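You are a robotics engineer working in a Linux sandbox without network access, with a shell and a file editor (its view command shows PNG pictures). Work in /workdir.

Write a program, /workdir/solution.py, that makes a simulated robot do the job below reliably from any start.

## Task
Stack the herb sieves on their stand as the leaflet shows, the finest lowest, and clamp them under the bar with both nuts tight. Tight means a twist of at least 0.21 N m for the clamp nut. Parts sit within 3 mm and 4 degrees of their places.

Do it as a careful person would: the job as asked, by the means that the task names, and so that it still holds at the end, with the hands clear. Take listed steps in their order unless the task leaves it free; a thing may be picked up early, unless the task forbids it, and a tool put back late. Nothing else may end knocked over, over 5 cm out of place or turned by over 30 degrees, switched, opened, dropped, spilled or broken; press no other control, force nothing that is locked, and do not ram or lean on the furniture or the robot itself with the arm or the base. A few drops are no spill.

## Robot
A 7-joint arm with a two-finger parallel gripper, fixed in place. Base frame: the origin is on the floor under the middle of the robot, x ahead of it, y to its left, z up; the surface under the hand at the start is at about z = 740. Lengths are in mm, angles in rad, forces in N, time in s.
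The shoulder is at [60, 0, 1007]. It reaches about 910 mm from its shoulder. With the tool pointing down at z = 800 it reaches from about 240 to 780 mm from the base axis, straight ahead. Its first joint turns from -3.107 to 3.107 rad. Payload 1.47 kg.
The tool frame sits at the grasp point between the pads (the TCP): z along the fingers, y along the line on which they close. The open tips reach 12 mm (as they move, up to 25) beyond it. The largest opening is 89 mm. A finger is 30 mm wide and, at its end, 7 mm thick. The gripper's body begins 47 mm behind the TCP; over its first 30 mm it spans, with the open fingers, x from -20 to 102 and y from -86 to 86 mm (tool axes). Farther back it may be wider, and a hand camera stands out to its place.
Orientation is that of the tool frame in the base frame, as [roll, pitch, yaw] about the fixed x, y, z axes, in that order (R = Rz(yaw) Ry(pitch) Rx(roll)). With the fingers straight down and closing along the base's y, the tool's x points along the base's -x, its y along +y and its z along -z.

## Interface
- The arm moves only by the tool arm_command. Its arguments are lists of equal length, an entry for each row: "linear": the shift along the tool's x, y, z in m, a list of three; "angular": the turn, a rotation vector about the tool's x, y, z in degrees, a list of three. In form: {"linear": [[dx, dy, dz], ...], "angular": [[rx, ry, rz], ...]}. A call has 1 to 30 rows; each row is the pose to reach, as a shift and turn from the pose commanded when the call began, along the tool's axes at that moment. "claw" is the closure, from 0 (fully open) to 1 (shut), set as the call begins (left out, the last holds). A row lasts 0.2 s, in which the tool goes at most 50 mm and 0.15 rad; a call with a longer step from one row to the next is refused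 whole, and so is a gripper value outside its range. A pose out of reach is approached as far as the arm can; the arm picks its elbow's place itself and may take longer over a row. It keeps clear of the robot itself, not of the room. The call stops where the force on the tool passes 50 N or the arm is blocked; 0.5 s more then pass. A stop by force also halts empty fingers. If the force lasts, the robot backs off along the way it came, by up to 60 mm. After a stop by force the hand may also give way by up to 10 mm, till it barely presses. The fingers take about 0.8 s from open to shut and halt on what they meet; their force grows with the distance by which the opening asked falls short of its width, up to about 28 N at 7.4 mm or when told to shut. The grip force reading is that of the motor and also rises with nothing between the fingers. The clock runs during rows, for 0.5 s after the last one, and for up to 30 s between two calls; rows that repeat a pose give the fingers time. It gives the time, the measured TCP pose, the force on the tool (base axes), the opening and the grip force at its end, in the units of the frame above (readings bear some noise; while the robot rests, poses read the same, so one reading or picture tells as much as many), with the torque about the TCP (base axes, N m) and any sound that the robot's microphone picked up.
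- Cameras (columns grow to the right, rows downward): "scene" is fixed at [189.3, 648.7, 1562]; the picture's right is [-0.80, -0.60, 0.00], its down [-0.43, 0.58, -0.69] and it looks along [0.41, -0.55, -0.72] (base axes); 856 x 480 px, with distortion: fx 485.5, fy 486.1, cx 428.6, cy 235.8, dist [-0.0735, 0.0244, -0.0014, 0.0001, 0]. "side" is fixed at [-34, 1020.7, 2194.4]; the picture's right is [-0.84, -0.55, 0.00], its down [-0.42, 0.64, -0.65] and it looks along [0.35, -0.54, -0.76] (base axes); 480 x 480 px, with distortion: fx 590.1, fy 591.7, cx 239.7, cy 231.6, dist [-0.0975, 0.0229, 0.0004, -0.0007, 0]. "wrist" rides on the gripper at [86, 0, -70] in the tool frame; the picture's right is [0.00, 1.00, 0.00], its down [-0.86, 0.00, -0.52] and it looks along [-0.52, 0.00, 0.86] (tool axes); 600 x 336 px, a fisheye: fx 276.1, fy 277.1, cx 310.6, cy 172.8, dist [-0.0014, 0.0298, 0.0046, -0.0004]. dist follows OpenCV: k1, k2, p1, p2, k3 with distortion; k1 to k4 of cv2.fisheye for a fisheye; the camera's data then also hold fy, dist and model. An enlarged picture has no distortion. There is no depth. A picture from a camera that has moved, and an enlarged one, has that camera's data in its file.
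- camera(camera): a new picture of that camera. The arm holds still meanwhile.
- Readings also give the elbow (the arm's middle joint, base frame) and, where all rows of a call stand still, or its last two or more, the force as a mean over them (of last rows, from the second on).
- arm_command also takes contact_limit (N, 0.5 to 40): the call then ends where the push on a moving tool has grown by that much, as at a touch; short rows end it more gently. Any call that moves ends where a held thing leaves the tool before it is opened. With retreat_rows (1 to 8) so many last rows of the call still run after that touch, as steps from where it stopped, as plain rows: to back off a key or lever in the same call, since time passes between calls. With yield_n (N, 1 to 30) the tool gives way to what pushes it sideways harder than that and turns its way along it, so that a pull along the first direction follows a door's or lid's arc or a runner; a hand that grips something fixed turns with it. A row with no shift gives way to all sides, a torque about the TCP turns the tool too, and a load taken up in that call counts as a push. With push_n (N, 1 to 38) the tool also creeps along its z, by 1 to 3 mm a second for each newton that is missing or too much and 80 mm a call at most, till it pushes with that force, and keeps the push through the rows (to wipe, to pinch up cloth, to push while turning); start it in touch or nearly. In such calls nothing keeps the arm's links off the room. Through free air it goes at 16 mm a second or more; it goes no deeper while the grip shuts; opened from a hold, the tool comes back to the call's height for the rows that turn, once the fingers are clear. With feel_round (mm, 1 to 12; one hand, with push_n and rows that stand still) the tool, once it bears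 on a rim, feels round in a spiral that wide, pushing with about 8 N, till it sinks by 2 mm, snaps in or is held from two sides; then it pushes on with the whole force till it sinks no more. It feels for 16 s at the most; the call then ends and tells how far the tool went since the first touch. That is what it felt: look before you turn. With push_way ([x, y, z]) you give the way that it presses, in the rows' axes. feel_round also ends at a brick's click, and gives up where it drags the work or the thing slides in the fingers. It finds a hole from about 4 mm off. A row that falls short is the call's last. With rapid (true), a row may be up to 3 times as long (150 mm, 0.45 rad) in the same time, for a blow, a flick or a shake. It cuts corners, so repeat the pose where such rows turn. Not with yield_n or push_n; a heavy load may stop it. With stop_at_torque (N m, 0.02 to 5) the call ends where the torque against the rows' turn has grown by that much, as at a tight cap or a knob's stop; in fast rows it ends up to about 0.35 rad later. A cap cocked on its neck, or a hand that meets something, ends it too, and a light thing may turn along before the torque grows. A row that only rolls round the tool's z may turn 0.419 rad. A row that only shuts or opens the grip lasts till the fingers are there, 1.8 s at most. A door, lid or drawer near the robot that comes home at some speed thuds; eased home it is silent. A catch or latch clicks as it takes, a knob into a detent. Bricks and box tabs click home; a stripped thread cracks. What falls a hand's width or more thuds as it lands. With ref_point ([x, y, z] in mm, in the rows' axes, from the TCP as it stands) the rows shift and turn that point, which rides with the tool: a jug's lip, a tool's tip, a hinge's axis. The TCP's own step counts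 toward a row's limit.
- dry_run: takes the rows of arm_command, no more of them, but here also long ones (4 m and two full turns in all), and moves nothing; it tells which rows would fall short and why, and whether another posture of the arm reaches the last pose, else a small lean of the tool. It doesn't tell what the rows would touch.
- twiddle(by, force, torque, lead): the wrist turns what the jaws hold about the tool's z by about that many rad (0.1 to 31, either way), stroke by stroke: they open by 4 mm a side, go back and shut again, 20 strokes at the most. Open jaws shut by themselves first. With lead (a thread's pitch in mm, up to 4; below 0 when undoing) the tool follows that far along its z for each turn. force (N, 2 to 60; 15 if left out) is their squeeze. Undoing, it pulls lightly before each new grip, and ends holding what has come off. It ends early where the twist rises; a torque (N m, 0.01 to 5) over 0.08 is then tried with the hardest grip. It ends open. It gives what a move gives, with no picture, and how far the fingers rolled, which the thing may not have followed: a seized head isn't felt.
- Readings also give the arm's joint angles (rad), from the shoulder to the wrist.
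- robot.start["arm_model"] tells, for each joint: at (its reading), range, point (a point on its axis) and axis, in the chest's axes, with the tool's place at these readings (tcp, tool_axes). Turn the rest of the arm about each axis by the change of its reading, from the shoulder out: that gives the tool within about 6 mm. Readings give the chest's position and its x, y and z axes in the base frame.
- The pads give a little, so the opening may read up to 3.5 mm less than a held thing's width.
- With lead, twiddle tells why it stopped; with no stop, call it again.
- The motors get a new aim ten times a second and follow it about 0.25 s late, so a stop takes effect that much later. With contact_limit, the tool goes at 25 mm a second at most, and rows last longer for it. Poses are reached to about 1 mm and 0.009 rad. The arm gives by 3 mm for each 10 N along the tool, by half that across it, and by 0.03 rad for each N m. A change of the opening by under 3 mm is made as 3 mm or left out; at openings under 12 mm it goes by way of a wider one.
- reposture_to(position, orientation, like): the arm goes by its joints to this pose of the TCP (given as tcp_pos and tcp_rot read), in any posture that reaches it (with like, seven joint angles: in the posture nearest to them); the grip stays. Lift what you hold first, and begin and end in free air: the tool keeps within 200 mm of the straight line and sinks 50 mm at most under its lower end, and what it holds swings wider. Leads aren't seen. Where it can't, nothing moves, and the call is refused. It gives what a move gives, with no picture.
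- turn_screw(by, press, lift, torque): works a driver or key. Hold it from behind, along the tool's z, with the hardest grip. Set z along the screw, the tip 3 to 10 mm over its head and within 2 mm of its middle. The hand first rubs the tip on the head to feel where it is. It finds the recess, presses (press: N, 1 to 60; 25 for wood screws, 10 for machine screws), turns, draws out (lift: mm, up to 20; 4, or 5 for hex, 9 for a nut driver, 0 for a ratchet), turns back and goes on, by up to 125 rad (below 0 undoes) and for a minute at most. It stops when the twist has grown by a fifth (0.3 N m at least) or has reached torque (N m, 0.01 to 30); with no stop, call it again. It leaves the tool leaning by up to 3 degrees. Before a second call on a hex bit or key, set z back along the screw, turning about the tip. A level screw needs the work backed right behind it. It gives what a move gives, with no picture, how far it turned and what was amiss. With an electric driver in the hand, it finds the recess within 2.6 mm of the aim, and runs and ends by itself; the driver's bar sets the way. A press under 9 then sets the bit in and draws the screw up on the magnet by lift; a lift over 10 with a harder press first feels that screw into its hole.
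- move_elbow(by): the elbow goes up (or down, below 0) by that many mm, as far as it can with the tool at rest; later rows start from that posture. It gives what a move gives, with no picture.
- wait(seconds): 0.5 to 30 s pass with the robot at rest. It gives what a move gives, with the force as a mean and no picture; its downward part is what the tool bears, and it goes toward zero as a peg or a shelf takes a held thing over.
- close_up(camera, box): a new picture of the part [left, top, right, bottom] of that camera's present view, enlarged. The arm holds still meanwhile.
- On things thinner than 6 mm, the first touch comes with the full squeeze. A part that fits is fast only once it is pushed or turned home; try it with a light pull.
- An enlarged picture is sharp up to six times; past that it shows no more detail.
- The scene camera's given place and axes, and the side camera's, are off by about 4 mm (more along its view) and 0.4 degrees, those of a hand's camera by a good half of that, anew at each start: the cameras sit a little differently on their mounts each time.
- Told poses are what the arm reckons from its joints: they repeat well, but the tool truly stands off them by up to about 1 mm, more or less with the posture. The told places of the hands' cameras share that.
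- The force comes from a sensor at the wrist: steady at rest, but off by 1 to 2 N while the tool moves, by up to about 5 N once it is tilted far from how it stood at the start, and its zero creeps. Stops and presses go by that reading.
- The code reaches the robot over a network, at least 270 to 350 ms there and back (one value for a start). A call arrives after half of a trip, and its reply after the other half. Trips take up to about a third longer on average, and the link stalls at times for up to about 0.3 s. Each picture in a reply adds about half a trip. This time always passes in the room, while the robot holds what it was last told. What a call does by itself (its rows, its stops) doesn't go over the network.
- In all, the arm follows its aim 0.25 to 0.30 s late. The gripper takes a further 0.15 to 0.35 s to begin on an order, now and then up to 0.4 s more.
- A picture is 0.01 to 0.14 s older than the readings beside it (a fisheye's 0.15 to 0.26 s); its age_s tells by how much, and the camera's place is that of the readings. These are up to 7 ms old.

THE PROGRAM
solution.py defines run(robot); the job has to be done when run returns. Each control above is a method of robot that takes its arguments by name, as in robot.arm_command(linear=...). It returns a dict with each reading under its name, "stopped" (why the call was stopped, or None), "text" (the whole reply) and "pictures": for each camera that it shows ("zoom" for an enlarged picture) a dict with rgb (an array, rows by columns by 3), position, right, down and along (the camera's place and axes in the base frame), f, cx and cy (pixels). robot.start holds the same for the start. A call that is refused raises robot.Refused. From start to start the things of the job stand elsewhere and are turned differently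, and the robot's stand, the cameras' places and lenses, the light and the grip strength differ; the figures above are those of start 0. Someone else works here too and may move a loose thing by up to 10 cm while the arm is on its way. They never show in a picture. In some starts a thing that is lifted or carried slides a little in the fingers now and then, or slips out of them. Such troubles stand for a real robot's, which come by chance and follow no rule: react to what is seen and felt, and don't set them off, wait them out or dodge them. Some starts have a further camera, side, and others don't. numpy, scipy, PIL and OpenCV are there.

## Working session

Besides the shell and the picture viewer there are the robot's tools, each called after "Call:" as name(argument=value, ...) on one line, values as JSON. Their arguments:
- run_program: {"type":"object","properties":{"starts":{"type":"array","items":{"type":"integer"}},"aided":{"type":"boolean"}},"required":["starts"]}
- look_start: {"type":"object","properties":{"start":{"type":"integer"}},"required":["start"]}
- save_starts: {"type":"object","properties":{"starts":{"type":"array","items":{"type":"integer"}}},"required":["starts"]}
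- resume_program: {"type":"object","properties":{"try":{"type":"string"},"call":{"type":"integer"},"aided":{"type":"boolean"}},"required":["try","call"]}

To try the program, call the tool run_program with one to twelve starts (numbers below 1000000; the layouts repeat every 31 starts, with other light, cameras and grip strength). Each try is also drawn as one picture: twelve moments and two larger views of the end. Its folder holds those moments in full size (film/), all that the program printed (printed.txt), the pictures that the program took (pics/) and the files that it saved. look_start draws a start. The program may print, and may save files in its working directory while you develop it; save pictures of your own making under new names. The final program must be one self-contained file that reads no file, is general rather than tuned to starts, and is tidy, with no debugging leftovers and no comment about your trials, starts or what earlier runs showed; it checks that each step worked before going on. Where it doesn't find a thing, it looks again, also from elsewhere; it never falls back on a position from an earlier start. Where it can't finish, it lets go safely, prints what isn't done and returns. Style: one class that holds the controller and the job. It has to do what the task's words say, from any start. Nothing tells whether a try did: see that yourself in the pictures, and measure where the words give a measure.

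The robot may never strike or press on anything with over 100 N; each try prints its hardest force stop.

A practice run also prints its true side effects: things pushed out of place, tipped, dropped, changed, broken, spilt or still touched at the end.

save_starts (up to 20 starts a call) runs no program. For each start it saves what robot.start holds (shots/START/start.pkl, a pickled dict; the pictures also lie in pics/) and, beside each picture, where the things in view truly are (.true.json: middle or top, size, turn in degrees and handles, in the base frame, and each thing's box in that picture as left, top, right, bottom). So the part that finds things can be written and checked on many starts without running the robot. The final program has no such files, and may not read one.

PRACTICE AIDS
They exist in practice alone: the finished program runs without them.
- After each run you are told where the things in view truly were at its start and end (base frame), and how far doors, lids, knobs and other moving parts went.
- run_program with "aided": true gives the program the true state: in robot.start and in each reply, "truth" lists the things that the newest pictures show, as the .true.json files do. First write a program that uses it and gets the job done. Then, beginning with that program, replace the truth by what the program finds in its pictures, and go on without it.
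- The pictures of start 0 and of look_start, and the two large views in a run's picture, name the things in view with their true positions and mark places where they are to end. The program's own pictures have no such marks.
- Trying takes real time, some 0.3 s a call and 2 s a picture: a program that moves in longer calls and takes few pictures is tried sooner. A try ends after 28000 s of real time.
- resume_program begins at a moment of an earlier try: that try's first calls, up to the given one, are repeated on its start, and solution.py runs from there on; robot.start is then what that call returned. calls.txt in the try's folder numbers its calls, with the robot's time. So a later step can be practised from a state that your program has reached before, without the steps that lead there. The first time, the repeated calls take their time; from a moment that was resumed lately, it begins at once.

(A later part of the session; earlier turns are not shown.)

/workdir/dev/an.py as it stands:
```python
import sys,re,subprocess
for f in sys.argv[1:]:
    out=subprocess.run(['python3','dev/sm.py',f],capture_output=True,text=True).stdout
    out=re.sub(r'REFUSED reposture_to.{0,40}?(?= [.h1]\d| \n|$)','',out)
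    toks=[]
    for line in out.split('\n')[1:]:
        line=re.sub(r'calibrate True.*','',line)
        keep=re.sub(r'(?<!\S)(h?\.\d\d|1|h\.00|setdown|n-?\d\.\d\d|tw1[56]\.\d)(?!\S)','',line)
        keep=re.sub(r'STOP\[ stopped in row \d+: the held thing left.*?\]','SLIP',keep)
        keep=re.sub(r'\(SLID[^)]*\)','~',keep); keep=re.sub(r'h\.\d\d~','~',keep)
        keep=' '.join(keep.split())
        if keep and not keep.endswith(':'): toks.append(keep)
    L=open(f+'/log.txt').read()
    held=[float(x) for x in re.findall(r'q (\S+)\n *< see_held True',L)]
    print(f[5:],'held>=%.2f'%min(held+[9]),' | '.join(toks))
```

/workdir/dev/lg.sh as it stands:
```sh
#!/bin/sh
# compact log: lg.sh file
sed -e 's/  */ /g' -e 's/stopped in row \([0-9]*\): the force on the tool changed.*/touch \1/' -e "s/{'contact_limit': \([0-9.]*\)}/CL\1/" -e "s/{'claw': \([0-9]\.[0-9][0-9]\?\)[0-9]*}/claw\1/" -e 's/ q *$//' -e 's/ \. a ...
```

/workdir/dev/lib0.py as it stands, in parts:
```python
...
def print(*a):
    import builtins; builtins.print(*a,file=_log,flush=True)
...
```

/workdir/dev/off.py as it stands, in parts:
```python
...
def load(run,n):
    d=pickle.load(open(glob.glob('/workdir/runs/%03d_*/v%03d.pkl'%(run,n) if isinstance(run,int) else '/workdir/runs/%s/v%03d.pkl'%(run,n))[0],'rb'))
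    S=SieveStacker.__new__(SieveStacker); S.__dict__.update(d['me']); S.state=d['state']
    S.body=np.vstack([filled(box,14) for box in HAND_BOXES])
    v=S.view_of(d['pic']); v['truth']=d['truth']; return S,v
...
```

```bash
cd /workdir && sed -n 330,660p dev/sol.py
```

```text
        low, high = sorted((start[2, 3], goal[2, 3]))
        for z in np.r_[np.arange(high, TABLE + 380, 20), np.arange(high - 30, low, -30), low]:
            corners = [raised(T, z - T[2, 3]) for T in (start, goal)]
            if self.passable(*corners):
                return corners + [goal]
        return None

    def travel(self, *goals):
        """Goes over and round the things on the table to whichever of these poses is easiest to get to."""
        start, routes = self.tool, []
        for goal in filter(self.reachable, goals):
            aside = 140 * goal[:3, 1] * [1, 1, 0]
            inward = [pose((self.shoulder - T[:3, 3]) * [0.25, 0.25, 0]) @ T for T in (start, goal)]
            for via in ([], [pose(aside) @ goal], [pose(-aside) @ goal], inward[:1], inward[1:]):
                stops = [start] + via + [goal]
                legs = [self.crossing(a, b) for a, b in zip(stops, stops[1:])]
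                if all(legs):
                    corners = sum(legs, [])
                    climb = max(T[2, 3] for T in corners + [start]) - max(start[2, 3], goal[2, 3])
                    routes.append((climb + 40 * len(via) + 0.15 * abs(self.roll(goal)), corners))
                    if climb <= 40:
                        break
        if not routes:
            raise RuntimeError('there is no free way for the arm')
        corners = min(routes, key=lambda route: route[0])[1]
        return all(self.move(corner) for corner in corners if norm(corner - self.tool) > 2 or corner is corners[-1])

    def rise(self):
        """Takes the empty hand straight up, out of the way of everything."""
        start = self.tool
        poses = []
        for z in np.arange(start[2, 3] + 30, TABLE + 320, 30):
            T = raised(poses[-1] if poses else start, 30)
            for _ in range(6):
                if self.stretch(T) > ARM_REACH:
                    T = pose((self.shoulder - T[:3, 3]) * [0.007, 0.007, 0]) @ T
            poses.append(T)
        self.follow(poses)

    def swing_to(self, goal):
        """Takes the empty hand to a high pose, with the elbow straight up."""
        self.rise()
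        like = np.radians([self.bearing(goal), 0, 0, 100, 0, 60, -self.roll(goal)])
        if not self.call('reposture_to', goal, position=goal[:3, 3].tolist(), like=like.tolist(),
                         orientation=Rotation.from_matrix(goal[:3, :3]).as_euler('xyz').tolist()):
            self.move(goal)

    def look_down(self, T, height):
        """A picture from above a place."""
        way = (T[:3, 3] - self.shoulder)[:2]
        place = self.shoulder[:2] + way * np.clip(norm(way) - 70, 330, 590) / norm(way)
        self.swing_to(hand((*place, TABLE + height), self.bearing(T), 31))
        return self.look()

    # ---------------------------------------------------------------- seeing

    @staticmethod
    def camera_pose(picture):
        T = np.eye(4)
        T[:3] = np.transpose([picture['right'], picture['down'], picture['along'], picture['position']])
        return T

    def look(self):
        """Takes a picture, and draws the tool's pose toward the one that the camera's data tell."""
        view = self.view_of(self.robot.camera(camera='wrist')['pictures']['wrist'])
        error = inv(self.tool) @ view['tool']
        self.tool = self.tool @ pose(0.6 * error[:3, 3], 0.6 * turn_of(error))
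        return view

    def view_of(self, picture):
        """A picture of the hand's camera with its corrected pose, its colours, and the fingers masked out."""
        told = self.camera_pose(picture)
        rows, cols = np.indices(picture['rgb'].shape[:2])
        seen = (np.hypot(cols - picture['cx'], rows - picture['cy']) < 1.05 * picture['f']).astype(np.float32)
        seen[:3] = seen[-3:] = seen[:, :3] = seen[:, -3:] = 0
        view = dict(picture, rgb=picture['rgb'].astype(np.float32), told=told, T=told @ self.fix, seen=seen,
                    tool=told @ inv(CAMERA_MOUNT))
        view = masked(view, [moved(view['tool'], filled(box, 15)) for box in finger_boxes(self.state['opening'])])
        return dict(view, colours=self.colours(view))

    @staticmethod
    def colours(view):
        """For each colour a picture of how well each pixel has it, from -1 to 1, judged against the table's wood."""
        log = np.log(cv2.GaussianBlur(view['rgb'], (0, 0), 0.7) + 4)
        a, b, light = log[..., 0] - log[..., 1], log[..., 1] - log[..., 2], log.mean(2)
        table = (view['seen'] > 0) & (a > 0.14) & (a < 0.5) & (b > 0.22) & (b < 0.7)
        if table.any():
            a, b, light = (x - np.median(x[table]) for x in (a, b, light))
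        greyness, tint = -(0.24 * a + 0.36 * b) / 0.187, abs(0.36 * a - 0.24 * b) / 0.433
        neutral = np.minimum.reduce([(greyness - 0.5) / 0.15, (1.8 - greyness) / 0.2, (0.17 - tint) / 0.05])
        margins = dict(
            wood=np.minimum(0.17 - np.hypot(a, 0.8 * b), light + 1.1) / 0.06,
            grey=np.minimum(neutral, (light + 0.55) / 0.15),
            metal=np.minimum(neutral, (light + 0.95) / 0.15),
            dark=np.minimum((greyness - 0.45) / 0.15, (-0.15 - light) / 0.15),
            black=np.minimum((greyness - 0.3) / 0.15, (-0.5 - light) / 0.15),
            blue=np.minimum(-0.55 - b, -0.3 - a) / 0.08,
            green=np.minimum(-0.42 - a, b + 0.3) / 0.08,
            yellow=np.minimum.reduce([b - 0.25, 0.15 - a, a + 0.33]) / 0.08,
            red=(a - 0.25) / 0.08)
        return {name: (np.clip(margin, -1, 1) * view['seen']).astype(np.float32) for name, margin in margins.items()}

    @staticmethod
    def candidates(view, kind, floor=TABLE):
        """The places at a height that match a thing's pattern, best first, each with its score."""
        maps = [sample(view['colours'][colour], project(view, np.dstack([MAP_X, MAP_Y, 0 * MAP_X + floor + z]))) * sign
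                for colour, sign, z, _ in PATTERN[kind]]
        yaws, half = dict(bar=(range(0, 180, 6), 108), stand=(range(0, 180, 6), 147),
                          leaflet=(range(60, 121, 3), 255)).get(kind, ([0], 75))
        u, v = np.mgrid[-half:half + 1:CELL, -half:half + 1:CELL]
        scores = []
        for yaw in np.radians(yaws):
            x, y = np.cos(yaw) * u + np.sin(yaw) * v, np.cos(yaw) * v - np.sin(yaw) * u
            kernels = [region(x, y) / region(x, y).sum() for *_, region in PATTERN[kind]]
            parts = [cv2.filter2D(m, -1, k, borderType=cv2.BORDER_CONSTANT) for m, k in zip(maps, kernels)]
            scores.append((np.mean(parts, 0) + np.min(parts, 0)) / 2)
        score, turn = np.max(scores, 0), np.argmax(scores, 0)
        found = []
        while score.max() > 0.3 and len(found) < 8:
            cell = np.unravel_index(score.argmax(), score.shape)
            found.append((score[cell], pose((MAP_X[cell], MAP_Y[cell], floor), (0, 0, yaws[turn[cell]]))))
            score[np.hypot(MAP_X - MAP_X[cell], MAP_Y - MAP_Y[cell]) < (28 if kind == 'nut' else 70)] = -1
        return found

    @staticmethod
    def showing(view, outline, T):
        """The samples of an outline that the thing's own body leaves in sight."""
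        return outline[((moved(inv(T), view['T'][:3, 3]) - outline[:, :3]) * outline[:, 6:]).sum(1) >= 0]

    def edges(self, view, outline, T, reach):
        """For each outline sample the strongest edge within reach (pixels) along its normal."""
        outline = self.showing(view, outline, T)
        uv = project(view, moved(T, outline[:, :3]))
        along = project(view, moved(T, outline[:, :3] + 0.2 * outline[:, 3:6])) - uv
        along /= norm(along, axis=1)[:, None] + 1e-9
        normal = along[:, ::-1] * [1, -1]
        offsets = np.arange(-np.ceil(reach) - 3, np.ceil(reach) + 3.1, 0.5)
        line = uv[:, None] + offsets[:, None] * normal[:, None]
        colour = sum(sample(view['rgb'], line + k * along[:, None]) for k in (-1.5, -0.5, 0.5, 1.5)) / 4
        slope = 2 * gaussian_filter1d(colour, 1.6, axis=1, order=1)
        grey = slope.mean(2, keepdims=True)
        strength = np.sqrt(grey[..., 0] ** 2 + 4 * ((slope - grey) ** 2).mean(2))
        peak = (strength >= np.roll(strength, 1, 1)) & (strength > np.roll(strength, -1, 1)) & (abs(offsets) <= reach)
        best = np.argmax(peak * strength * (1 - 0.5 * (offsets / reach) ** 2), 1).clip(1, len(offsets) - 2)
        i = np.arange(len(uv))
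        a, b, c = strength[i, best - 1], strength[i, best], strength[i, best + 1]
        shift = offsets[best] + np.clip(0.25 * (a - c) / np.minimum(a - 2 * b + c, -1e-6), -0.5, 0.5)
        seen = sample(view['seen'], uv[None])[0] > 0.99
        weight = np.clip((b / (colour.mean((1, 2)) + 15) - 0.015) / 0.04, 0, 1) * peak[i, best] * seen
        return dict(view=view, points=outline[:, :3], uv=uv + shift[:, None] * normal, normal=normal,
                    weight=weight, seen=seen)

    @staticmethod
    def misfit(edges, T, fix=None):
        view = edges['view'] if fix is None else dict(edges['view'], T=edges['view']['told'] @ fix)
        return ((project(view, moved(T, edges['points'])) - edges['uv']) * edges['normal']).sum(1) * edges['weight']

    def search(self, view, outline, T, spread):
        """Tries a grid of poses round T. Gives the offsets that lie best on the picture's edges, and the grid's step."""
        outline = self.showing(view, outline, T)
        pixel = norm(moved(T, outline[:, :3].mean(0)) - view['T'][:3, 3]) / view['f']
        lever = np.repeat([1, np.radians(norm(outline[:, :2], axis=1).max())], 3)
        step = pixel
        while np.prod(2 * np.floor(spread * lever / step) + 1) > 3000:
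            step *= 1.1
        grid = np.array(list(itertools.product(*[np.arange(-n, n + 1) * step / k
                                                 for n, k in zip(np.floor(spread * lever / step), lever)])))
        log = np.log(cv2.GaussianBlur(view['rgb'], (0, 0), 0.8) + 15)
        gy, gx = np.gradient(2 * log - log.mean(2, keepdims=True), axis=(0, 1))
        lie = np.dstack([(gy * gy - gx * gx).mean(2), -2 * (gx * gy).mean(2)])
        lie *= (view['seen'] / ((gx * gx + gy * gy).mean(2) + 0.06 ** 2))[..., None]
        lie = cv2.GaussianBlur(lie, (0, 0), 0.5 * step / pixel)
        turns = Rotation.from_rotvec(grid[:, 3:], degrees=True).as_matrix().transpose(0, 2, 1)
        ahead = outline[:, :3] + 0.2 * outline[:, 3:6]
        uv, uv2 = (project(view, moved(T, p @ turns + grid[:, None, :3])) for p in (outline[:, :3], ahead))
        angle = 2 * np.arctan2(uv2[..., 1] - uv[..., 1], uv2[..., 0] - uv[..., 0])
        score = (sample(lie, uv) * np.dstack([np.cos(angle), np.sin(angle)])).sum(2).mean(1)
        best = []
        while len(best) < 3 and score.max() > 0:
            best.append(grid[score.argmax()])
            score[abs((grid - best[-1]) * lever).max(1) < 2.5 * step] = 0
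        return best, step / pixel

    def fit(self, view, outline, T, spread):
        """Fits an outline that lies within spread (three shifts, three turns) of T.

        Gives the pose and the share of the outline that the picture bears out."""
        spread = np.array(spread, float)
        offsets, coarse = self.search(view, outline, T, spread)
        axes, fits = np.eye(6)[:, spread > 0], []

        def placed(x):
            return T @ pose(*np.split(axes @ x, 2))

        for x in np.array(offsets + [np.zeros(6)]) @ axes:
            for reach in (0.7 * coarse + 1.2, 1.8, 1.5):
                edges = self.edges(view, outline, placed(x), reach)
                x = least_squares(lambda x: np.r_[self.misfit(edges, placed(x)), x / (spread @ axes)], x,
                                  loss='soft_l1', f_scale=0.3, xtol=1e-3).x
            closeness = np.exp(-(self.misfit(edges, placed(x)) / (edges['weight'] + 1e-6) / 1.2) ** 2)
            support = (closeness * np.minimum(2 * edges['weight'], 1)).sum()
            fits.append((placed(x), support / max(edges['seen'].sum(), 0.35 * len(closeness))))
        return max(fits, key=lambda fit: fit[1])

    def detect(self, views, kinds):
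        """Looks for these kinds of things on the table and notes where they are. Gives the kinds that it saw."""
        seen = []
        for kind in [kind for kind in PATTERN if kind in kinds]:
            found = []
            for view in views:
                for score, T in self.candidates(view, kind):
                    if kind == 'leaflet':
                        found.append((score, T))
                    elif kind == 'stand' or self.vacant(T, kind):
                        T, share = self.fit(view, OUTLINE[kind], T, (12, 12, 0, 0, 0, 5 * (kind in NOT_ROUND)))
                        if share > (0.75 if kind in ('nut', 'lid') else 0.45):
                            found.append((score + share - norm(T[:2, 3] - view['T'][:2, 3]) / 1000, T))
                for score, T in self.candidates(view, 'edgewise') if kind == 'nut' and 'bar' in self.stacked else []:
                    if score > 0.85 and self.gaps(np.linspace(raised(T, 60), view['T'], 40)[:, :3, 3]).min() > 20:
                        found.append((score, T))
            found = [T for _, T in sorted(found, key=lambda entry: -entry[0])]
            if not found:
                continue
            seen.append(kind)
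            if kind in ('stand', 'leaflet'):
                setattr(self, kind, found[0])
                continue
            kept = []
            for T in found + [T for other, T in self.loose if other == kind]:
                if len(kept) < self.wanted(kind) and all(norm(T[:2, 3] - K[:2, 3]) > 26 for K in kept):
                    kept.append(T)
            self.loose = [thing for thing in self.loose if thing[0] != kind] + [(kind, T) for T in kept]
        return seen

    def vacant(self, T, kind):
        """Whether no thing of another kind is known to stand at this place."""
        others = [thing for thing in self.loose + [('stand', self.stand)] if thing[0] != kind and thing[1] is not None]
        if self.leaflet is not None:
            x, y, _ = moved(inv(self.leaflet), T[:3, 3])
            if abs(x) < 200 and y < 0:
                return False
        return all(beyond(*moved(inv(K), T[:3, 3])[:2], *SIZE[other][:3]) > 6 for other, K in others)

    def wanted(self, kind):
        return 2 - len(self.nuts) if kind == 'nut' else int(kind not in self.stacked)

    def missing(self):
        kinds = [kind for kind, _ in self.loose]
        return [kind for kind in SEAT if kinds.count(kind) < self.wanted(kind)] + ['stand'] * (self.stand is None)

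    def survey(self):
        """Looks the whole table over, and from further places while something is missing."""
        self.loose = []
        side = 1 if self.tool[1, 3] > 0 else -1
        views = []
        for x, lean, places in ((560, 31, (380, 0, -400)), (400, 25, (-250, 200)), (600, 40, (220, -220))):
            for y in places:
                self.swing_to(hand((x, side * y, TABLE + 375), 0, lean))
                views.append(self.look())
            self.detect(views, self.missing() + ['leaflet'] * (self.leaflet is None))
            if not self.missing():
                return

    def calibrate(self):
        """Finds the camera's true place on the hand from four views of the stand, taken from all sides."""
        self.swing_to(hand((*self.stand[:2, 3], TABLE + 300), self.bearing(self.stand) - 135))
        found = []
        for roll in (-135, -45, 45, 135):
            self.move(hand((*self.stand[:2, 3], TABLE + 265), self.bearing(self.stand) + roll))
            view = self.look()
            T, share = self.fit(view, OUTLINE['stand'], self.stand, (16, 16, 6, 0, 0, 2))
            if share < 0.5:
                return False
            found.append(self.edges(view, OUTLINE['stand'], T, 2.0))
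            for tip in TIPS:
                at, share = self.fit(view, tip, T, (4, 4, 0, 0, 0, 0))
                if share > 0.6:
                    found.append(self.edges(view, tip, at, 1.5))
        start, views = self.stand, list({id(edges['view']): edges['view'] for edges in found}.values())
        x, doubt = np.zeros(12), np.array([3, 3, 5, 0.3, 0.3, 0.3, 20, 20, 0.3, 0.15, 0.15, 5])
        for _ in range(3):
            x = least_squares(lambda x: np.concatenate([self.misfit(edges, start @ pose(x[6:9], x[9:]),
                                                                    pose(x[:3], x[3:6])) for edges in found] + [x / doubt]),
                              x, loss='soft_l1', f_scale=0.3).x
            self.fix, self.stand = pose(x[:3], x[3:6]), start @ pose(x[6:9], x[9:])
            found = [self.edges(dict(view, T=view['told'] @ self.fix), np.vstack([OUTLINE['stand']] + TIPS),
                                self.stand, 1.5) for view in views]
        return True

    def seat(self, kind, x=0.0):
        return self.stand @ pose((x, 0, SEAT[kind]))

    def fit_stand(self, view, T, spread):
        """Fits the stand by what the stack, the rods and the nuts leave of it in sight."""
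        bodies = [moved(T @ pose((0, 0, SEAT[kind])), self.hull(kind)) for kind in self.stacked]
        bodies += [moved(T @ pose((x, 0, z)), self.hull('nut')) for x, z in self.nuts.items()]
        return self.fit(masked(view, bodies + list(moved(T, RODS))), np.vstack([OUTLINE['stand'], STAND_FOOT]), T, spread)

    def see_stand(self, view):
        """Measures the stand again. True if it, or else the top of the stack, is where it was."""
        if self.held:
            view = masked(view, [moved(view['tool'] @ self.in_hand, self.hull(self.held))])
        T, share = self.fit_stand(view, self.stand, (4, 4, 0, 0, 0, 1.5))
        if share > 0.6:
            self.stand = T
        for top in self.stacked[-1:] if share < 0.45 else []:
            share = self.fit(view, OUTLINE[top], self.seat(top), (2, 2, 0, 0, 0, 2 * (top == 'bar')))[1]
        self.stand_lost = share < 0.45
        return not self.stand_lost

    def find_stand(self):
        """Finds the stand again after it has been moved, by its own looks or by the top of the stack."""
        top = self.stacked[-1] if len(self.stacked) > 1 else 'stand'
        for aside in (0, 120, -120):
            view = self.look_down(pose((0, aside, 0)) @ self.stand, 375)
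            for _, T in self.candidates(view, top, TABLE + SEAT.get(top, 0))[:3]:
                T = self.fit(view, OUTLINE[top], T, (10, 10, 0, 0, 0, 5 * (top in NOT_ROUND)))[0]
                fits = [self.fit_stand(view, pose((*T[:2, 3], TABLE), (0, 0, heading(self.stand) + yaw)), (3, 3, 0, 0, 0, 8))
                        for yaw in range(-60, 61, 15)]
                T, share = max(fits, key=lambda fit: fit[1])
                if share > 0.6:
                    self.stand, self.stand_lost = T, False
                    return
        raise RuntimeError('the stand is not to be seen')

    def see_held(self, view):
        """Measures how the held part sits in the fingers."""
        spread = (8, 0.5, 8, 1, 8, 1 if self.held == 'bar' else 0)
        T, share = self.fit(view, OUTLINE[self.held], view['tool'] @ self.in_hand, spread)
        if share > 0.45:
            self.in_hand = inv(view['tool']) @ T
```

```bash
cd /workdir && sed -n 660,1100p dev/sol.py
```

```text
            self.in_hand = inv(view['tool']) @ T
        return share > 0.45

    def see_lie(self, view, T):
        """How a loose nut near this place lies, and its pose, with x pointing outward or along its hub."""
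        outward = pose(T[:3, 3], (0, 0, self.bearing(T)))
        fits = [(lie, *self.fit(view, OUTLINE[lie], outward @ pose(turn=(0, 0, yaw)), (8, 8, 0, 0, 0, 10 * (lie in NOT_ROUND))))
                for lie in LIE for yaw in (range(0, 360, 20) if lie in NOT_ROUND else [0])]
        lie, T, share = max(fits, key=lambda fit: fit[2])
        return lie if share > 0.6 else None, T

    # ---------------------------------------------------------------- handling

    def locate(self, kind):
        """Looks down on a loose part of this kind, and searches the table if it has gone. Gives its entry."""
        for _ in range(3):
            places = [T for other, T in self.loose if other == kind]
            if places and self.detect([self.look_down(places[0], 320)], [kind]):
                return next(thing for thing in self.loose if thing[0] == kind)
            self.survey()
        raise RuntimeError(f'the {kind} part is not to be seen')

    def grips(self, kind, T):
        """All the ways to take a part: the tool's pose, and whether the part can go to the stand in that grip."""
        width, _, height = GRIP[kind]
        yaws = (0, 180) if kind in NOT_ROUND else np.arange(0, 360, 15) + self.bearing(T) - heading(T)
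        spots = [(0, WALL), (0, -WALL)] if kind in CUPS else [(0, 0), (40, 0), (-40, 0)] if kind == 'bar' else [(0, 0)]
        for yaw, spot, lean in itertools.product(yaws, spots, (0, 15, 25, 35, 45, 55)):
            end = (*spot, height + 15 * np.sin(np.radians(lean)) - lean / 30)
            tool = T @ pose(turn=(0, 0, yaw)) @ hand(end, 0, lean) @ pose((min(lean / 3, 10), 0, -finger_tip(width)))
            yield raised(tool, -min(lean / 3, 10) * np.sin(np.radians(lean))), lean + abs(spot[0]) / 4

    def plan_grip(self, thing):
        """The grip that leans least and keeps the hand farthest from other things."""
        kind, T = thing
        best = None
        for tool, awkward in self.grips(kind, T):
            cost = 12 * (awkward > 0) + awkward / 3 + abs(self.roll(tool)) / 60
            if (best is None or cost < best[0]) and self.reachable(tool) and self.reachable(raised(tool, 55)):
                gap = self.clearance([tool], GRIP[kind][1], without=thing)
                cost += max(0, 30 - gap) / 4 + 3 * max(0, 9 - gap)
                if gap > 0 and (best is None or cost < best[0]):
                    best = cost, tool, awkward == 0
        if best is None:
            raise RuntimeError(f'the hand cannot get at the {kind} part')
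        return best[1:]

    def pick(self, thing, tool):
        """Takes a part, looking on the way down and before closing whether it is still there."""
        kind, T = thing
        self.set_fingers(GRIP[kind][1])
        height = 50 - GRIP[kind][2]
        if not self.travel(raised(tool, height)):
            return False
        for down in (False, True):
            if down and self.feel(tool, 5):
                return False
            seen, share = self.fit(self.look(), OUTLINE[kind], T, (8, 8, 0, 0, 0, 3 * (kind in NOT_ROUND)))
            if share < 0.5 or (down and norm(seen[:2, 3] - T[:2, 3]) > 4):
                return False
            tool, T = seen @ inv(T) @ tool, seen
            self.move(raised(tool, 0 if down else height))
        self.set_fingers(0)
        self.held = kind
        if not self.holding():
            return False
        self.loose = [other for other in self.loose if other is not thing]
        self.in_hand = inv(self.tool) @ T
        if kind not in NOT_ROUND:
            self.in_hand = self.in_hand @ pose(turn=(0, 0, heading(tool) - heading(T)))
        return self.move(raised(self.tool, 48)) and self.holding()

    def let_go(self):
        """Opens the fingers a little and takes them straight up."""
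        if self.held:
            self.set_fingers(GRIP[self.held][0] + 13)
        self.held = None
        self.move(raised(self.tool, 40))

    def set_down(self):
        """Stands the held part on a free spot that is easy to reach; a nut goes where there is room to turn it over."""
        kind, here = self.held, self.tool @ self.in_hand
        radii, rolls, room = ((480, 500), (0, 40), 120) if kind == 'nut' else (range(400, 661, 20), [self.roll(here)], 50)
        spots = []
        for turn, radius, roll in itertools.product(range(-60, 61, 4), radii, rolls):
            way = self.bearing(here) + turn
            if abs(way) <= max(abs(self.bearing(here)), 30):
                T = pose((*self.shoulder[:2], TABLE), (0, 0, way)) @ pose((radius, 0, 0), (0, 0, roll))
                gap = self.gaps(moved(T, np.vstack([self.hull(kind), [0, 0, 0]]))).min()
                spots.append((norm(T[:2, 3] - here[:2, 3]) + 8 * max(0, room - gap) + roll, T))
        for _, T in sorted(spots, key=lambda spot: spot[0]):
            tool = T @ inv(self.in_hand)
            if self.reachable(tool) and self.clearance([tool], GRIP[kind][1]) > 8:
                if self.travel(raised(tool, 48)) and self.move(raised(tool, 18)):
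                    self.feel(raised(tool, -6), 4, 2.5)
                self.loose.insert(0, (kind, T))
                return
        raise RuntimeError(f'there is no free spot for the {kind} part')

    def stands_upright(self, thing):
        """Looks closely at a loose nut. One that lies on its back or edge gets a quarter turn, or first room for that."""
        self.set_fingers(GRIP['nut'][1])
        self.travel(raised(self.plan_grip(thing)[0], 46))
        lie, T = self.see_lie(self.look(), thing[1])
        if lie == 'nut':
            return True
        self.loose = [other for other in self.loose if other is not thing]
        if lie is not None:
            grip, after = QUARTER_TURN[lie]
            tool = T @ grip
            room = self.reachable(tool) and self.stretch(tool) > 260 and self.clearance([tool], GRIP[lie][1]) > 10
            if self.pick((lie, T), tool if room else self.plan_grip((lie, T))[0]):
                self.held, self.in_hand = 'nut', self.in_hand @ LIE[lie] @ inv(LIE[after if room else lie])
                self.set_down()
            self.let_go()
        return False

    def fetch(self, kind):
        """Takes a part in the grip that suits the stand; one that lies awkwardly is first brought nearer."""
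        for _ in range(12):
            thing = self.locate(kind)
            if kind == 'nut' and not self.stands_upright(thing):
                continue
            tool, plain = self.plan_grip(thing)
            if self.pick(thing, tool):
                if plain:
                    return True
                self.set_down()
            self.let_go()
        raise RuntimeError(f'the {kind} part could not be picked up')

    def lower(self, x=0.0):
        """Carries the held part over the stand and lowers it into its seat. True if it went home."""
        kind = self.held
        depth = dict(bar=ROD_TOP - SEAT['bar'], nut=ROD_TOP - SEAT['nut']).get(kind, 7)
        yaws = [self.bearing(self.seat(kind, x)) + 148 - heading(self.stand)] if kind == 'nut' else [0, 180]

        def tool(yaw, offset):
            return self.seat(kind, x) @ pose(offset, (0, 0, yaw)) @ inv(self.in_hand)

        if not self.travel(*[tool(yaw, (0, 0, depth + 22)) for yaw in yaws]):
            return False
        yaw = min(yaws, key=lambda yaw: abs(wrapped(heading(tool(yaw, (0, 0, 0))) - heading(self.tool))))
        for u, v in [(0, 0), (0, 0), (1, 0), (-1, 0), (0, 1), (0, -1), (1.4, 1.4), (-1.4, -1.4), (1.4, -1.4), (-1.4, 1.4)]:
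            view = self.look()
            if not (self.holding() and self.see_held(view) and self.see_stand(view)):
                return False
            if not self.move(tool(yaw, (u, v, depth + 4))):
                return False
            self.feel(tool(yaw, (u, v, -5)), 5, 2.0)
            if not self.holding():
                return False
            if (inv(self.seat(kind, x)) @ self.tool @ self.in_hand)[2, 3] < min(3, depth / 2):
                return True
            self.move(tool(yaw, (u, v, depth + 18)))
        return False

    def inspect(self, kind):
        """Looks for a part on the stand with the empty hand. Gives its pose, or None."""
        for _ in range(2):
            if self.stand_lost:
                self.find_stand()
            place = (*self.stand[:2, 3], TABLE + max(SEAT[kind] + 110, 170))
            kept = hand(place, heading(self.tool))
            self.travel(kept if self.reachable(kept) else hand(place, self.bearing(self.stand)))
            view, bar = self.look(), kind == 'bar'
            seated, askew = (self.fit(masked(view, moved(self.stand, RODS)), OUTLINE[kind], self.seat(kind), spread)
                             for spread in ((1.5, 1.5, 0, 0, 0, bar), (14, 14, 10, 0 if bar else 12, 12, 4 * bar)))
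            T, share = seated if seated[1] > max(0.48, askew[1] - 0.2) else askew
            if share > 0.48 and T[2, 3] > self.seat(kind)[2, 3] - 8:
                self.see_stand(masked(view, [moved(T, self.hull(kind))]))
                self.stand_lost = False
                return T
            if self.see_stand(view):
                break
        return None

    def stack(self, kind):
        """Puts a part in its seat; one that comes to lie askew on the stand is taken up and seated again."""
        found = None
        for _ in range(6):
            if self.fetch(kind) if found is None else self.pick((kind, found), self.plan_grip((kind, found))[0]):
                if not self.lower() and self.holding():
                    self.set_down()
            self.let_go()
            found = self.inspect(kind)
            if found is not None:
                error = inv(self.seat(kind)) @ found
                if norm(error[:2, 3]) < 3 and error[2, 3] < 3.5 and slant(error) < 3:
                    self.stacked.append(kind)
                    return
        raise RuntimeError(f'the {kind} part does not sit in its place')

    def start_nut(self, x):
        """Puts a nut on a rod and turns it until its thread holds against a light pull."""
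        for _ in range(5):
            self.fetch('nut')
            if self.lower(x):
                nut, turns = self.tool @ self.in_hand, -np.linspace(0, 300, 39)[1:]
                self.follow([nut @ pose((0, 0, PITCH * a / 360), (0, 0, a)) @ inv(self.in_hand) for a in turns], rows=19)
                if self.feel(raised(self.tool, 5), 4, 1.0) and self.holding():
                    self.nuts[x] = SEAT['nut'] + PITCH * turns[-1] / 360
                    self.let_go()
                    return
            if self.holding():
                self.set_down()
            self.let_go()
            if self.stand_lost:
                self.find_stand()
        raise RuntimeError('a nut does not take on its thread')

    def see_nut(self, x):
        """Goes above a nut on its rod and measures how far it stands off the bar."""
        for _ in range(3):
            nut = self.stand @ pose((x, 0, self.nuts[x]))
            arrived = self.travel(raised(hand(nut[:3, 3], self.bearing(nut)), 62))
            view = self.look()
            if arrived and self.see_stand(view):
                T, share = self.fit(view, OUTLINE['nut'], self.stand @ pose((x, 0, self.nuts[x])), (1, 1, 6, 0, 0, 0))
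                if share > 0.5:
                    return T[2, 3] - TABLE - BAR_TOP
            self.find_stand()
        raise RuntimeError('a nut is not to be seen on its rod')

    def straddle(self, x):
        """Puts the open fingers round a nut on its rod."""
        for _ in range(3):
            self.see_nut(x)
            nut = self.stand @ pose((x, 0, self.nuts[x] + GRIP['nut'][2] + finger_tip(GRIP['nut'][0])))
            if not self.feel(hand(nut[:3, 3], self.bearing(nut)), 5):
                return
            self.move(raised(self.tool, 20))
        raise RuntimeError('the fingers do not get round a nut')

    def leave_nut(self):
        """Opens the fingers, turns the last joint back to its middle and takes the hand off a nut."""
        self.set_fingers(GRIP['nut'][0] + 15)
        self.spin(-np.degrees(self.state['joint angles'][6]))
        self.move(raised(self.tool, 33))

    def run_down(self, x):
        """Turns a nut on by a few turns. True if it has come to bear on the bar."""
        self.straddle(x)
        turns = np.clip((self.nuts[x] - BAR_TOP) / PITCH + 1, 1, 2.6)
        snug = not self.call('twiddle', by=2 * np.pi * turns, lead=PITCH, torque=SNUG)
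        self.nuts[x] = max(BAR_TOP, self.nuts[x] - PITCH * self.state.get('fingers rolled', 0) / (2 * np.pi))
        self.leave_nut()
        return snug

    def tighten(self, x):
        """Turns a nut on in small steps with the hardest grip. Gives the greatest twist that two readings bear out."""
        self.straddle(x)
        zero, twists = self.state['torque'][2], [0, 0]
        self.set_fingers(0)
        while twists[-2] < AMPLE and len(twists) < 18:
            self.spin(7)
            twists = sorted(twists + [self.state['torque'][2] - zero])
        self.leave_nut()
        return twists[-2]

    def clamp(self):
        """Runs the nuts down in turn, so that they meet the bar together, and tightens them."""
        snug, tight = set(), set()
        for _ in range(8):
            snug |= {x for x in self.nuts if x not in snug and self.run_down(x)}
            if len(snug) == 2:
                tight |= {x for x in self.nuts if x not in tight and self.tighten(x) >= TIGHT}
                snug = set(tight)
            if len(tight) == 2:
                break
        else:
            raise RuntimeError('the nuts do not come tight')
        if max(self.see_nut(x) for x in self.nuts) > 3:
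            raise RuntimeError('a nut is stuck above the bar')

    # ---------------------------------------------------------------- the job

    def work(self):
        for _ in range(3):
            self.stand = None
            self.survey()
            if self.stand is not None and self.calibrate():
                break
        else:
            raise RuntimeError('the stand is not to be seen')
        for kind in CUPS + ('lid', 'bar'):
            self.stack(kind)
        for x in (ROD, -ROD):
            self.start_nut(x)
        self.clamp()

    def run(self):
        try:
            self.work()
        except RuntimeError as problem:
            left = [f'seat the {kind} part' for kind in SEAT if kind != 'nut' and kind not in self.stacked]
            print(f'Stopped: {problem}. Not done:', ', '.join(left + ['tighten both nuts']))
            if self.holding():
                try:
                    self.set_down()
                except RuntimeError:
                    self.feel(raised(self.tool, TABLE - self.tool[2, 3]), 3)
            self.let_go()
        self.rise()


def run(robot):
    SieveStacker(robot).run()
```

```bash
cd /workdir && ls runs | tail -20 && cat dev/ll.sh && cat dev/dbg.py && python3 dev/an.py runs/025_* | head -60
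```

```text
020_start7
021_start14
021_start15
021_start16
021_start17
021_start18
021_start19
022_start15
023_start18
024_start15
025_start31
025_start36
025_start39
025_start40
025_start46
025_start49
025_start64
025_start69
025_start75
025_start81
#!/bin/sh
sed -n "$2p" /workdir/runs/$1/log.txt | sed "s/{'stopped in row.*//" > /tmp/x.txt; /workdir/dev/lg.sh /tmp/x.txt | grep -v claw | sed -e 's/rd \[[^]]*\]//' -e 's/ T \[[^]]*\]//' -e 's/ q *$//' | cut -c1-${3:-200}


# ---- development hooks
import time as _time, pickle as _pickle, traceback as _tb
np.set_printoptions(precision=1, suppress=True, linewidth=200)
_log = open('log.txt', 'w'); _depth = [0]; _pic = [0]; _views = {}
def _say(*a): print('  ' * _depth[0] + ' '.join(str(x) for x in a), file=_log, flush=True)
def _fmt(x):
    if isinstance(x, np.ndarray) and x.shape == (4, 4):
        return '<%.1f %.1f %.1f y%.1f s%.1f>' % (*x[:3, 3], heading(x), slant(x))
    if isinstance(x, np.ndarray) and x.size > 8: return 'arr%d' % len(x)
    if isinstance(x, dict): return 'view%s' % x.get('n', '')
    if isinstance(x, (list, tuple)): return '(' + ' '.join(_fmt(y) for y in x[:8]) + ')'
    if isinstance(x, (float, np.floating)): return '%.2f' % x
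    return str(x)
def _wrap(name):
    f = getattr(SieveStacker, name)
    def g(self, *a, **k):
        _say('>', name, _fmt(a), 't=%.0f' % self.state['time']); _depth[0] += 1
        try: r = f(self, *a, **k)
        finally: _depth[0] -= 1
        extra = ''
        if name == 'calibrate': extra = 'fix %s %s stand %s' % (self.fix[:3, 3], np.round(turn_of(self.fix), 2).tolist(), _fmt(self.stand))
        if name in ('detect',): extra = _fmt(self.stand) + _fmt(self.leaflet) + ' '.join(k + _fmt(T) for k, T in self.loose if k in a[1])
        if name in ('see_held', 'pick') and self.in_hand is not None: extra = '%s %s' % (self.in_hand[:3, 3], turn_of(pose(turn=(180, 0, 0)) @ self.in_hand))
        _say('<', name, _fmt(r), extra)
        return r
    setattr(SieveStacker, name, g)
for _n in 'survey detect calibrate see_stand see_held locate plan_grip pick let_go set_down fetch lower sits stack start_nut screw travel see_nut inspect find_stand clamp stands_upright see_lie run_down tighten'.split():
    if hasattr(SieveStacker, _n): _wrap(_n)
_call = SieveStacker.call
_KNOWN = ('text', 'truth', 'pictures', 'chest axes', 'chest position', 'elbow', 'joint angles', 'tcp_pos', 'tcp_rot', 'force', 'torque', 'opening', 'stopped', 'time', 'mean force', 'finger_force', "joints allow a turn about the tool's z of")
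def _c(self, control, aim=None, **k):
    old, real = self.state, self.robot
    class _R:
        Refused = real.Refused
        def __getattr__(_, n):
            def f(**k):
                try: return getattr(real, n)(**k)
                except real.Refused as e: _say('REFUSED', control, str(e)[:90]); raise
            return f
    self.robot = _R()
    try: r = _call(self, control, aim, **k)
    finally: self.robot = real
    s = self.state
    _say('.', control[:5], len(k.get('linear', [])) or '', {q: v for q, v in k.items() if q not in ('linear', 'angular', 'position', 'orientation', 'like')} or '', _fmt(self.tool), 'rd', (self.reading() - self.tool)[:3, 3], 'F', s['force'], 'T', s['torque'], 'op', s['opening'],
         'q', np.round(s['joint angles'], 1).tolist() if control == 'reposture_to' else '', 'STOP ' + s['stopped'][:110] if s['stopped'] else '', {x: v for x, v in s.items() if x not in _KNOWN and not x.startswith('stopped in')} or '')
    return r
SieveStacker.call = _c
_look0 = SieveStacker.look
class _Spy:
    def __init__(s, r): s.r = r
    def camera(s, **k):
        s.last = s.r.camera(**k); return s.last
def _look(self):
    real, before = self.robot, self.tool; self.robot = spy = _Spy(real)
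    try: v = _look0(self)
    finally: self.robot = real
    r = spy.last; p = r['pictures']['wrist']; _pic[0] += 1; v['n'] = _pic[0]
    _pickle.dump(dict(pic=p, state={k: x for k, x in self.state.items() if k != 'pictures'}, truth=r.get('truth'),
                      me={k: getattr(self, k) for k in ('fix', 'tool', 'stand', 'leaflet', 'held', 'in_hand', 'loose', 'stacked', 'nuts', 'shoulder', 'stand_lost')}), open('v%03d.pkl' % _pic[0], 'wb'))
    _say('* look', _pic[0], 'e', (v['tool'] - before)[:3, 3], '%.2f' % norm(turn_of(inv(before) @ v['tool'])), ' '.join('%s%s t%s%s' % (t['name'].replace('sieve ', '').replace('clamp ', '').replace(' sieve', ''), (*map(int, t['centre'][:2]), int(t['foot_top_z'][0])), t['tilt'], ' y%d' % t['yaw'] if 'nut' in t['name'] else '') for t in r.get('truth') or [] if norm(np.array(t['centre'][:2]) - self.tool[:2, 3]) < 90 and self.tool[2, 3] < 1050))
    return v
SieveStacker.look = _look
_fit = SieveStacker.fit
def _f(self, view, outline, T, spread):
    r = _fit(self, view, outline, T, spread)
    d = inv(T) @ r[0]
    if spread[0] != 12 and spread[5] != 10 and spread[5] != 8: _say('~ fit', len(outline), _fmt(r[0]), 'd', d[:3, 3], turn_of(d), 'q %.2f' % r[1])
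    n = view.get('n', 0)
    im = _views.setdefault(n, cv2.resize(view['rgb'].astype(np.uint8), None, fx=2, fy=2, interpolation=cv2.INTER_CUBIC))
    e = self.edges(view, outline, r[0], 1.5)
    for u, w, s in zip(project(view, moved(r[0], e['points'])), e['weight'], e['seen']):
        if s: cv2.circle(im, tuple(np.round(2 * u + 0.5).astype(int)), 1, (255, 0, 255) if w > 0.3 else (0, 255, 255), -1)
    cv2.imwrite('o%03d.jpg' % n, im[..., ::-1])
    for k in list(_views)[:-8]: del _views[k]
    return r
SieveStacker.fit = _f
_run = run
def run(robot):
    t = _time.process_time()
    try: _run(robot)
    except Exception: _say(_tb.format_exc()); print('EXC', _tb.format_exc()[-300:])
    _say('cpu', _time.process_time() - t)
025_start31 held>=0.76 70.00@328: ~ | clamp@493: tw0.47T tw0.01T TIGHT0.33 TIGHT0.31 cpu 26.1
025_start36 held>=0.71 red@172: ~ | -70.00@348: PICK-FAIL(L585) SURVEY | clamp@437: tw0.47T tw1.46T TIGHT0.30 TIGHT0.33 cpu 27.8
025_start39 held>=0.69 -70.00@332: ~ | clamp@415: tw0.47T tw0.83T TIGHT0.35 TIGHT0.30 cpu 26.8
025_start40 held>=0.72 pan@38: ~ | yellow@139: PICK-FAIL(L231) | red@187: SLIPL351 PICK-FAIL(L352) SURVEY ~ | clamp@485: tw15.8T tw0.27T TIGHT0.30 TIGHT0.35 cpu 27.0
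025_start46 held>=0.74 clamp@370: tw15.6T tw0.29T TIGHT0.34 TIGHT0.33 cpu 22.6
025_start49 held>=0.70 blue@74: PICK-FAIL(L111) | clamp@414: tw15.9T tw0.20T TIGHT0.35 TIGHT0.33 cpu 24.3
025_start64 held>=0.72 clamp@407: tw0.29T tw0.19T TIGHT0.34 TIGHT0.32 cpu 23.2
025_start69 held>=0.72 70.00@328: ~ | clamp@421: tw15.8T tw0.01T TIGHT0.33 TIGHT0.32 cpu 24.6
025_start75 held>=0.77 blue@79: PICK-FAIL(L112) | clamp@432: tw15.9T tw0.01T TIGHT0.31 TIGHT0.32 cpu 24.7
025_start81 held>=0.75 -70.00@386: SLIPL624 PICK-FAIL(L625) SURVEY (OVERTURNED (OVERTURNED (EDGEWISE | clamp@575: tw0.17T tw0.01T TIGHT0.34 TIGHT0.31 cpu 33.4
```

```bash
cd /workdir && sh dev/ll.sh 025_start36 565,600 170; echo ------; sh dev/ll.sh 025_start40 212,240 170; echo -----; sh dev/ll.sh 025_start49 94,120 170; echo -----;  sh dev/ll.sh 025_start75 94,120 170
```

```text
 ~ fit 38 <697.2 259.1 740.0 y22.2 s0.0> d [ 0.8 -0.5 0. ] [0. 0. 0.] q 0.94
 ~ fit 54 <697.0 259.1 740.0 y22.2 s0.0> d [ 0.6 -0.5 0. ] [0. 0. 0.] q 0.32
 < see_lie (nut <697.2 259.1 740.0 y22.2 s0.0>) 
 < stands_upright True 
 < plan_grip (<696.3 259.3 768.7 y22.2 s0.0> True) 
 > pick ((nut <696.3 259.3 740.0 y0.0 s0.0>) <696.3 259.3 768.7 y22.2 s0.0>) t=359
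 > travel (<696.3 259.3 814.7 y22.2 s0.0>) t=363
 . 1 <696.3 259.3 814.7 y22.2 s0.0>  F [0.5, -0.5, 0.2] op 52.0
 * look 53 e [ 0. -0.1 -0.5] 0.21 nut(698, 259, 740) t0 y143
 ~ fit 38 <697.1 259.2 740.0 y0.0 s0.0> d [ 0.9 -0. 0. ] [0. 0. 0.] q 0.95
 . 1 <697.1 259.2 814.7 y22.2 s0.0>  F [0.5, -0.6, 0.6] op 52.0
 . 10 CL5 <697.1 259.2 768.7 y22.2 s0.0>  F [0.4, -0.8, 0.7] op 52.0
 * look 54 e [-0.1 0.4 -0.1] 0.30 nut(698, 259, 740) t0 y143
 ~ fit 38 <696.7 259.1 740.0 y0.0 s0.0> d [-0.4 -0.1 0. ] [0. 0. 0.] q 0.96
 . 1 <696.7 259.1 768.7 y22.2 s0.0>  F [0.3, -0.6, 0.3] op 52.0
 . 2 <696.7 259.1 816.7 y22.2 s0.0>  F [0.3, -0.6, 0.3] op 25.9
 < pick False [ 0. -0. 28.7] [-0. -0. 0.]
 . 1 <696.7 259.1 856.7 y22.2 s0.0>  F [0.4, -0.8, 0.3] op 42.5
 > survey () t=377
 . 6 <661.9 244.9 1036.7 y22.2 s0.0>  F [1.0, -0.6, -0.2] op 42.5
 . repos <560.0 380.0 1115.0 y0.0 s31.0>  F [0.5, -0.1, 0.2] op 42.5 q [0.9, 0.2, -0.2, 1.5, -0.4, 1.0, 0.9] 
 * look 55 e [-0.4 1. -0.1] 0.20 
 . repos <560.0 0.0 1115.0 y0.0 s31.0>  F [0.9, -0.4, 0.3] op 42.5 q [-0.0, -0.3, 0.0, 2.2, 0.0, 0.8, -0.0] 
 * look 56 e [-0.4 0.9 0.2] 0.23 
 . repos <560.0 -400.0 1115.0 y0.0 s31.0>  F [0.5, -1.2, -0.2] op 42.5 q [-1.0, 0.3, 0.2, 1.5, 0.4, 1.1, -0.9] 
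 * look 57 e [-0.5 1. 0.3] 0.08 
 < detect (nut) <500.9 73.7 740.0 y17.4 s0.1><788.0 -78.0 740.0 y90.0 s0.0>nut<697.4 267.4 740.0 y0.0 s0.0>
------
 . 4 <568.4 17.6 1041.1 y31.0 s0.1>  F [-0.1, 0.3, -0.4] op 18.0
 . repos <596.8 -178.3 1060.0 y-18.4 s31.0>  F [0.1, -0.3, 0.7] op 18.0 q [-0.3, -0.1, -0.0, 2.1, 0.0, 0.6, -0.0] 
 * look 23 e [0.7 1. 0.5] 0.21 
 < detect (yellow) <568.7 17.7 740.0 y31.1 s0.1><794.0 21.0 740.0 y90.0 s0.0>yellow<664.4 -199.0 740.0 y0.0 s0.0>
 < plan_grip (<679.3 -153.8 781.1 y-18.2 s0.0> True) 
 > pick ((yellow <664.4 -199.0 740.0 y0.0 s0.0>) <679.3 -153.8 781.1 y-18.2 s0.0>) t=144
 > travel (<679.3 -153.8 814.6 y-18.2 s0.0>) t=146
 . 6 <679.3 -153.8 814.6 y-18.2 s0.0>  F [0.4, 0.8, 0.0] op 22.0
 * look 24 e [ 1. -0.6 -0.4] 0.20 yellow(663, -200, 740) t0
 ~ fit 236 <664.3 -199.2 740.0 y0.0 s0.0> d [-0.1 -0.2 0. ] [0. 0. 0.] q 0.65
 . 1 <679.2 -154.0 814.6 y-18.2 s0.0>  F [-0.4, 0.3, -0.2] op 22.0
 . 7 CL5 <679.2 -154.0 797.8 y-18.2 s0.0>  F [0.4, 0.1, 0.5] op 22.0 q STOP touch 6
 < pick False [ 0.1 46.8 41. ] [0.4 0.3 0. ]
 . 1 <679.2 -154.0 837.8 y-18.2 s0.0>  F [0.3, 0.5, -0.2] op 22.0
 . 7 <679.2 -154.0 1047.8 y-18.2 s0.0>  F [-0.2, 0.4, -0.4] op 22.0
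 . repos <597.9 -177.1 1060.0 y-18.2 s31.0>  F [0.3, -0.3, 0.3] op 22.0 q [-0.3, -0.1, -0.0, 2.1, 0.0, 0.6, -0.0] 
 * look 25 e [0.6 0.7 0. ] 0.33 
 < detect (yellow) <568.7 17.7 740.0 y31.1 s0.1><794.0 21.0 740.0 y90.0 s0.0>yellow<639.1 -124.8 740.0 y0.0 s0.0>
-----
 . 4 <574.4 -18.3 1030.3 y-92.2 s0.2>  F [-0.1, 0.3, -0.5] op 17.9
 . repos <549.5 160.1 1060.0 y18.1 s31.0>  F [-0.6, 0.1, 0.2] op 17.9 q [0.3, -0.2, 0.0, 2.2, 0.0, 0.6, -0.0] 
 * look 13 e [-1.2 -0.8 -0.3] 0.22 
 < detect (blue) <574.5 -18.4 740.0 y87.9 s0.1><830.0 45.0 740.0 y90.0 s0.0>blue<616.2 181.5 740.0 y0.0 s0.0>
 < plan_grip (<601.4 226.7 781.1 y18.1 s0.0> True) 
 > pick ((blue <616.2 181.5 740.0 y0.0 s0.0>) <601.4 226.7 781.1 y18.1 s0.0>) t=80
 > travel (<601.4 226.7 814.6 y18.1 s0.0>) t=82
 . 6 <601.4 226.7 814.6 y18.1 s0.0>  F [-0.1, 0.2, -0.2] op 22.0
 * look 14 e [-0.4 -1.1 0.5] 0.26 blue(658, 221, 740) t0
 ~ fit 236 <615.8 181.7 740.0 y0.0 s0.0> d [-0.3 0.2 0. ] [0. 0. 0.] q 0.18
 < pick False [ -0.3 -47.4 41.7] [ 0. 0.2 -0. ]
 . 1 <601.2 226.1 855.0 y18.0 s0.1>  F [0.1, 0.5, -1.1] op 22.0
 . 6 <601.2 226.1 1035.0 y18.0 s0.1>  F [0.2, 0.3, -0.2] op 22.0
 . repos <549.6 159.8 1060.0 y18.1 s31.0>  F [-0.5, 0.2, 0.1] op 22.0 q [0.3, -0.2, 0.0, 2.2, 0.0, 0.6, -0.0] 
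 * look 15 e [-1.1 -1.4 0.7] 0.33 
 < detect (blue) <574.5 -18.4 740.0 y87.9 s0.1><830.0 45.0 740.0 y90.0 s0.0>blue<657.0 219.6 740.0 y0.0 s0.0>
-----
> stack (blue) t=79
 . 5 <439.2 115.1 1059.6 y126.1 s0.1>  F [-0.1, 0.2, -0.4] op 18.0
 . repos <458.3 366.7 1060.0 y42.6 s31.0>  F [-1.0, -0.7, -0.3] op 18.0 q [0.7, -0.2, 0.0, 2.2, 0.0, 0.6, -0.0] 
 * look 13 e [-1.1 -1.4 -0.2] 0.15 
 < detect (blue) <438.0 117.1 740.0 y126.0 s0.3><788.0 18.0 740.0 y87.0 s0.0>blue<509.4 413.0 740.0 y0.0 s0.0>
 < plan_grip (<477.2 448.1 781.1 y42.6 s0.0> True) 
 > pick ((blue <509.4 413.0 740.0 y0.0 s0.0>) <477.2 448.1 781.1 y42.6 s0.0>) t=85
 > travel (<477.2 448.1 814.6 y42.6 s0.0>) t=87
 . 6 <477.2 448.1 814.6 y42.6 s0.0>  F [0.1, 0.1, -0.1] op 22.1
 * look 14 e [0.1 0.5 1. ] 0.33 blue(537, 497, 740) t0
 ~ fit 236 <508.2 412.5 740.0 y0.0 s0.0> d [-1.2 -0.6 0. ] [0. 0. 0.] q 0.11
 < pick False [-0.4 47.3 41.9] [-0.2 -0.2 -0. ]
 . 1 <477.3 448.4 855.2 y42.6 s0.2>  F [0.0, 0.0, -0.1] op 22.1
 . 6 <477.3 448.4 1035.2 y42.6 s0.2>  F [0.0, -0.1, -0.2] op 22.1
 . repos <457.9 365.7 1060.0 y42.6 s31.0>  F [-1.1, -0.7, -0.2] op 22.1 q [0.7, -0.2, 0.1, 2.2, 0.0, 0.6, -0.0] 
 * look 15 e [-0.7 -1. -0.6] 0.27 
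```

```bash
cd /workdir && ls; ls shots | tr '\n' ' '; python3 - <<'E'
import json,glob,collections
c=collections.Counter()
for f in sorted(glob.glob('shots/*/pics/*scene*.true.json')):
    d=json.load(open(f))
    if isinstance(d,dict): 
        k=list(d.keys()); things=d.get('things') or d[k[0]]
    else: things=d
    c[tuple(sorted(t['name'] for t in things))]+=1
for k,v in c.items(): print(v,k)
E
awk 'length>120{print FILENAME":"FNR": "length}' dev/sol.py; python3 -m pyflakes dev/sol.py 2>&1 | head
```

```text
dev
pics
runs
shots
solution.py
start0
0 1 10 11 12 13 14 15 16 17 18 19 2 3 4 5 6 7 8 9 20 ('blue sieve', 'catch pan', 'clamp bar', 'clamp nut', 'clamp nut', 'green sieve', 'red sieve', 'sieve lid', 'sieve stand', 'yellow sieve')
dev/sol.py:148: 123
dev/sol.py:163: 123
dev/sol.py:324: 144
dev/sol.py:488: 121
dev/sol.py:612: 124
dev/sol.py:626: 122
dev/sol.py:647: 125
dev/sol.py:666: 128
dev/sol.py:742: 122
dev/sol.py:760: 122
dev/sol.py:803: 123
dev/sol.py:859: 121
python3.13: No module named pyflakes
```

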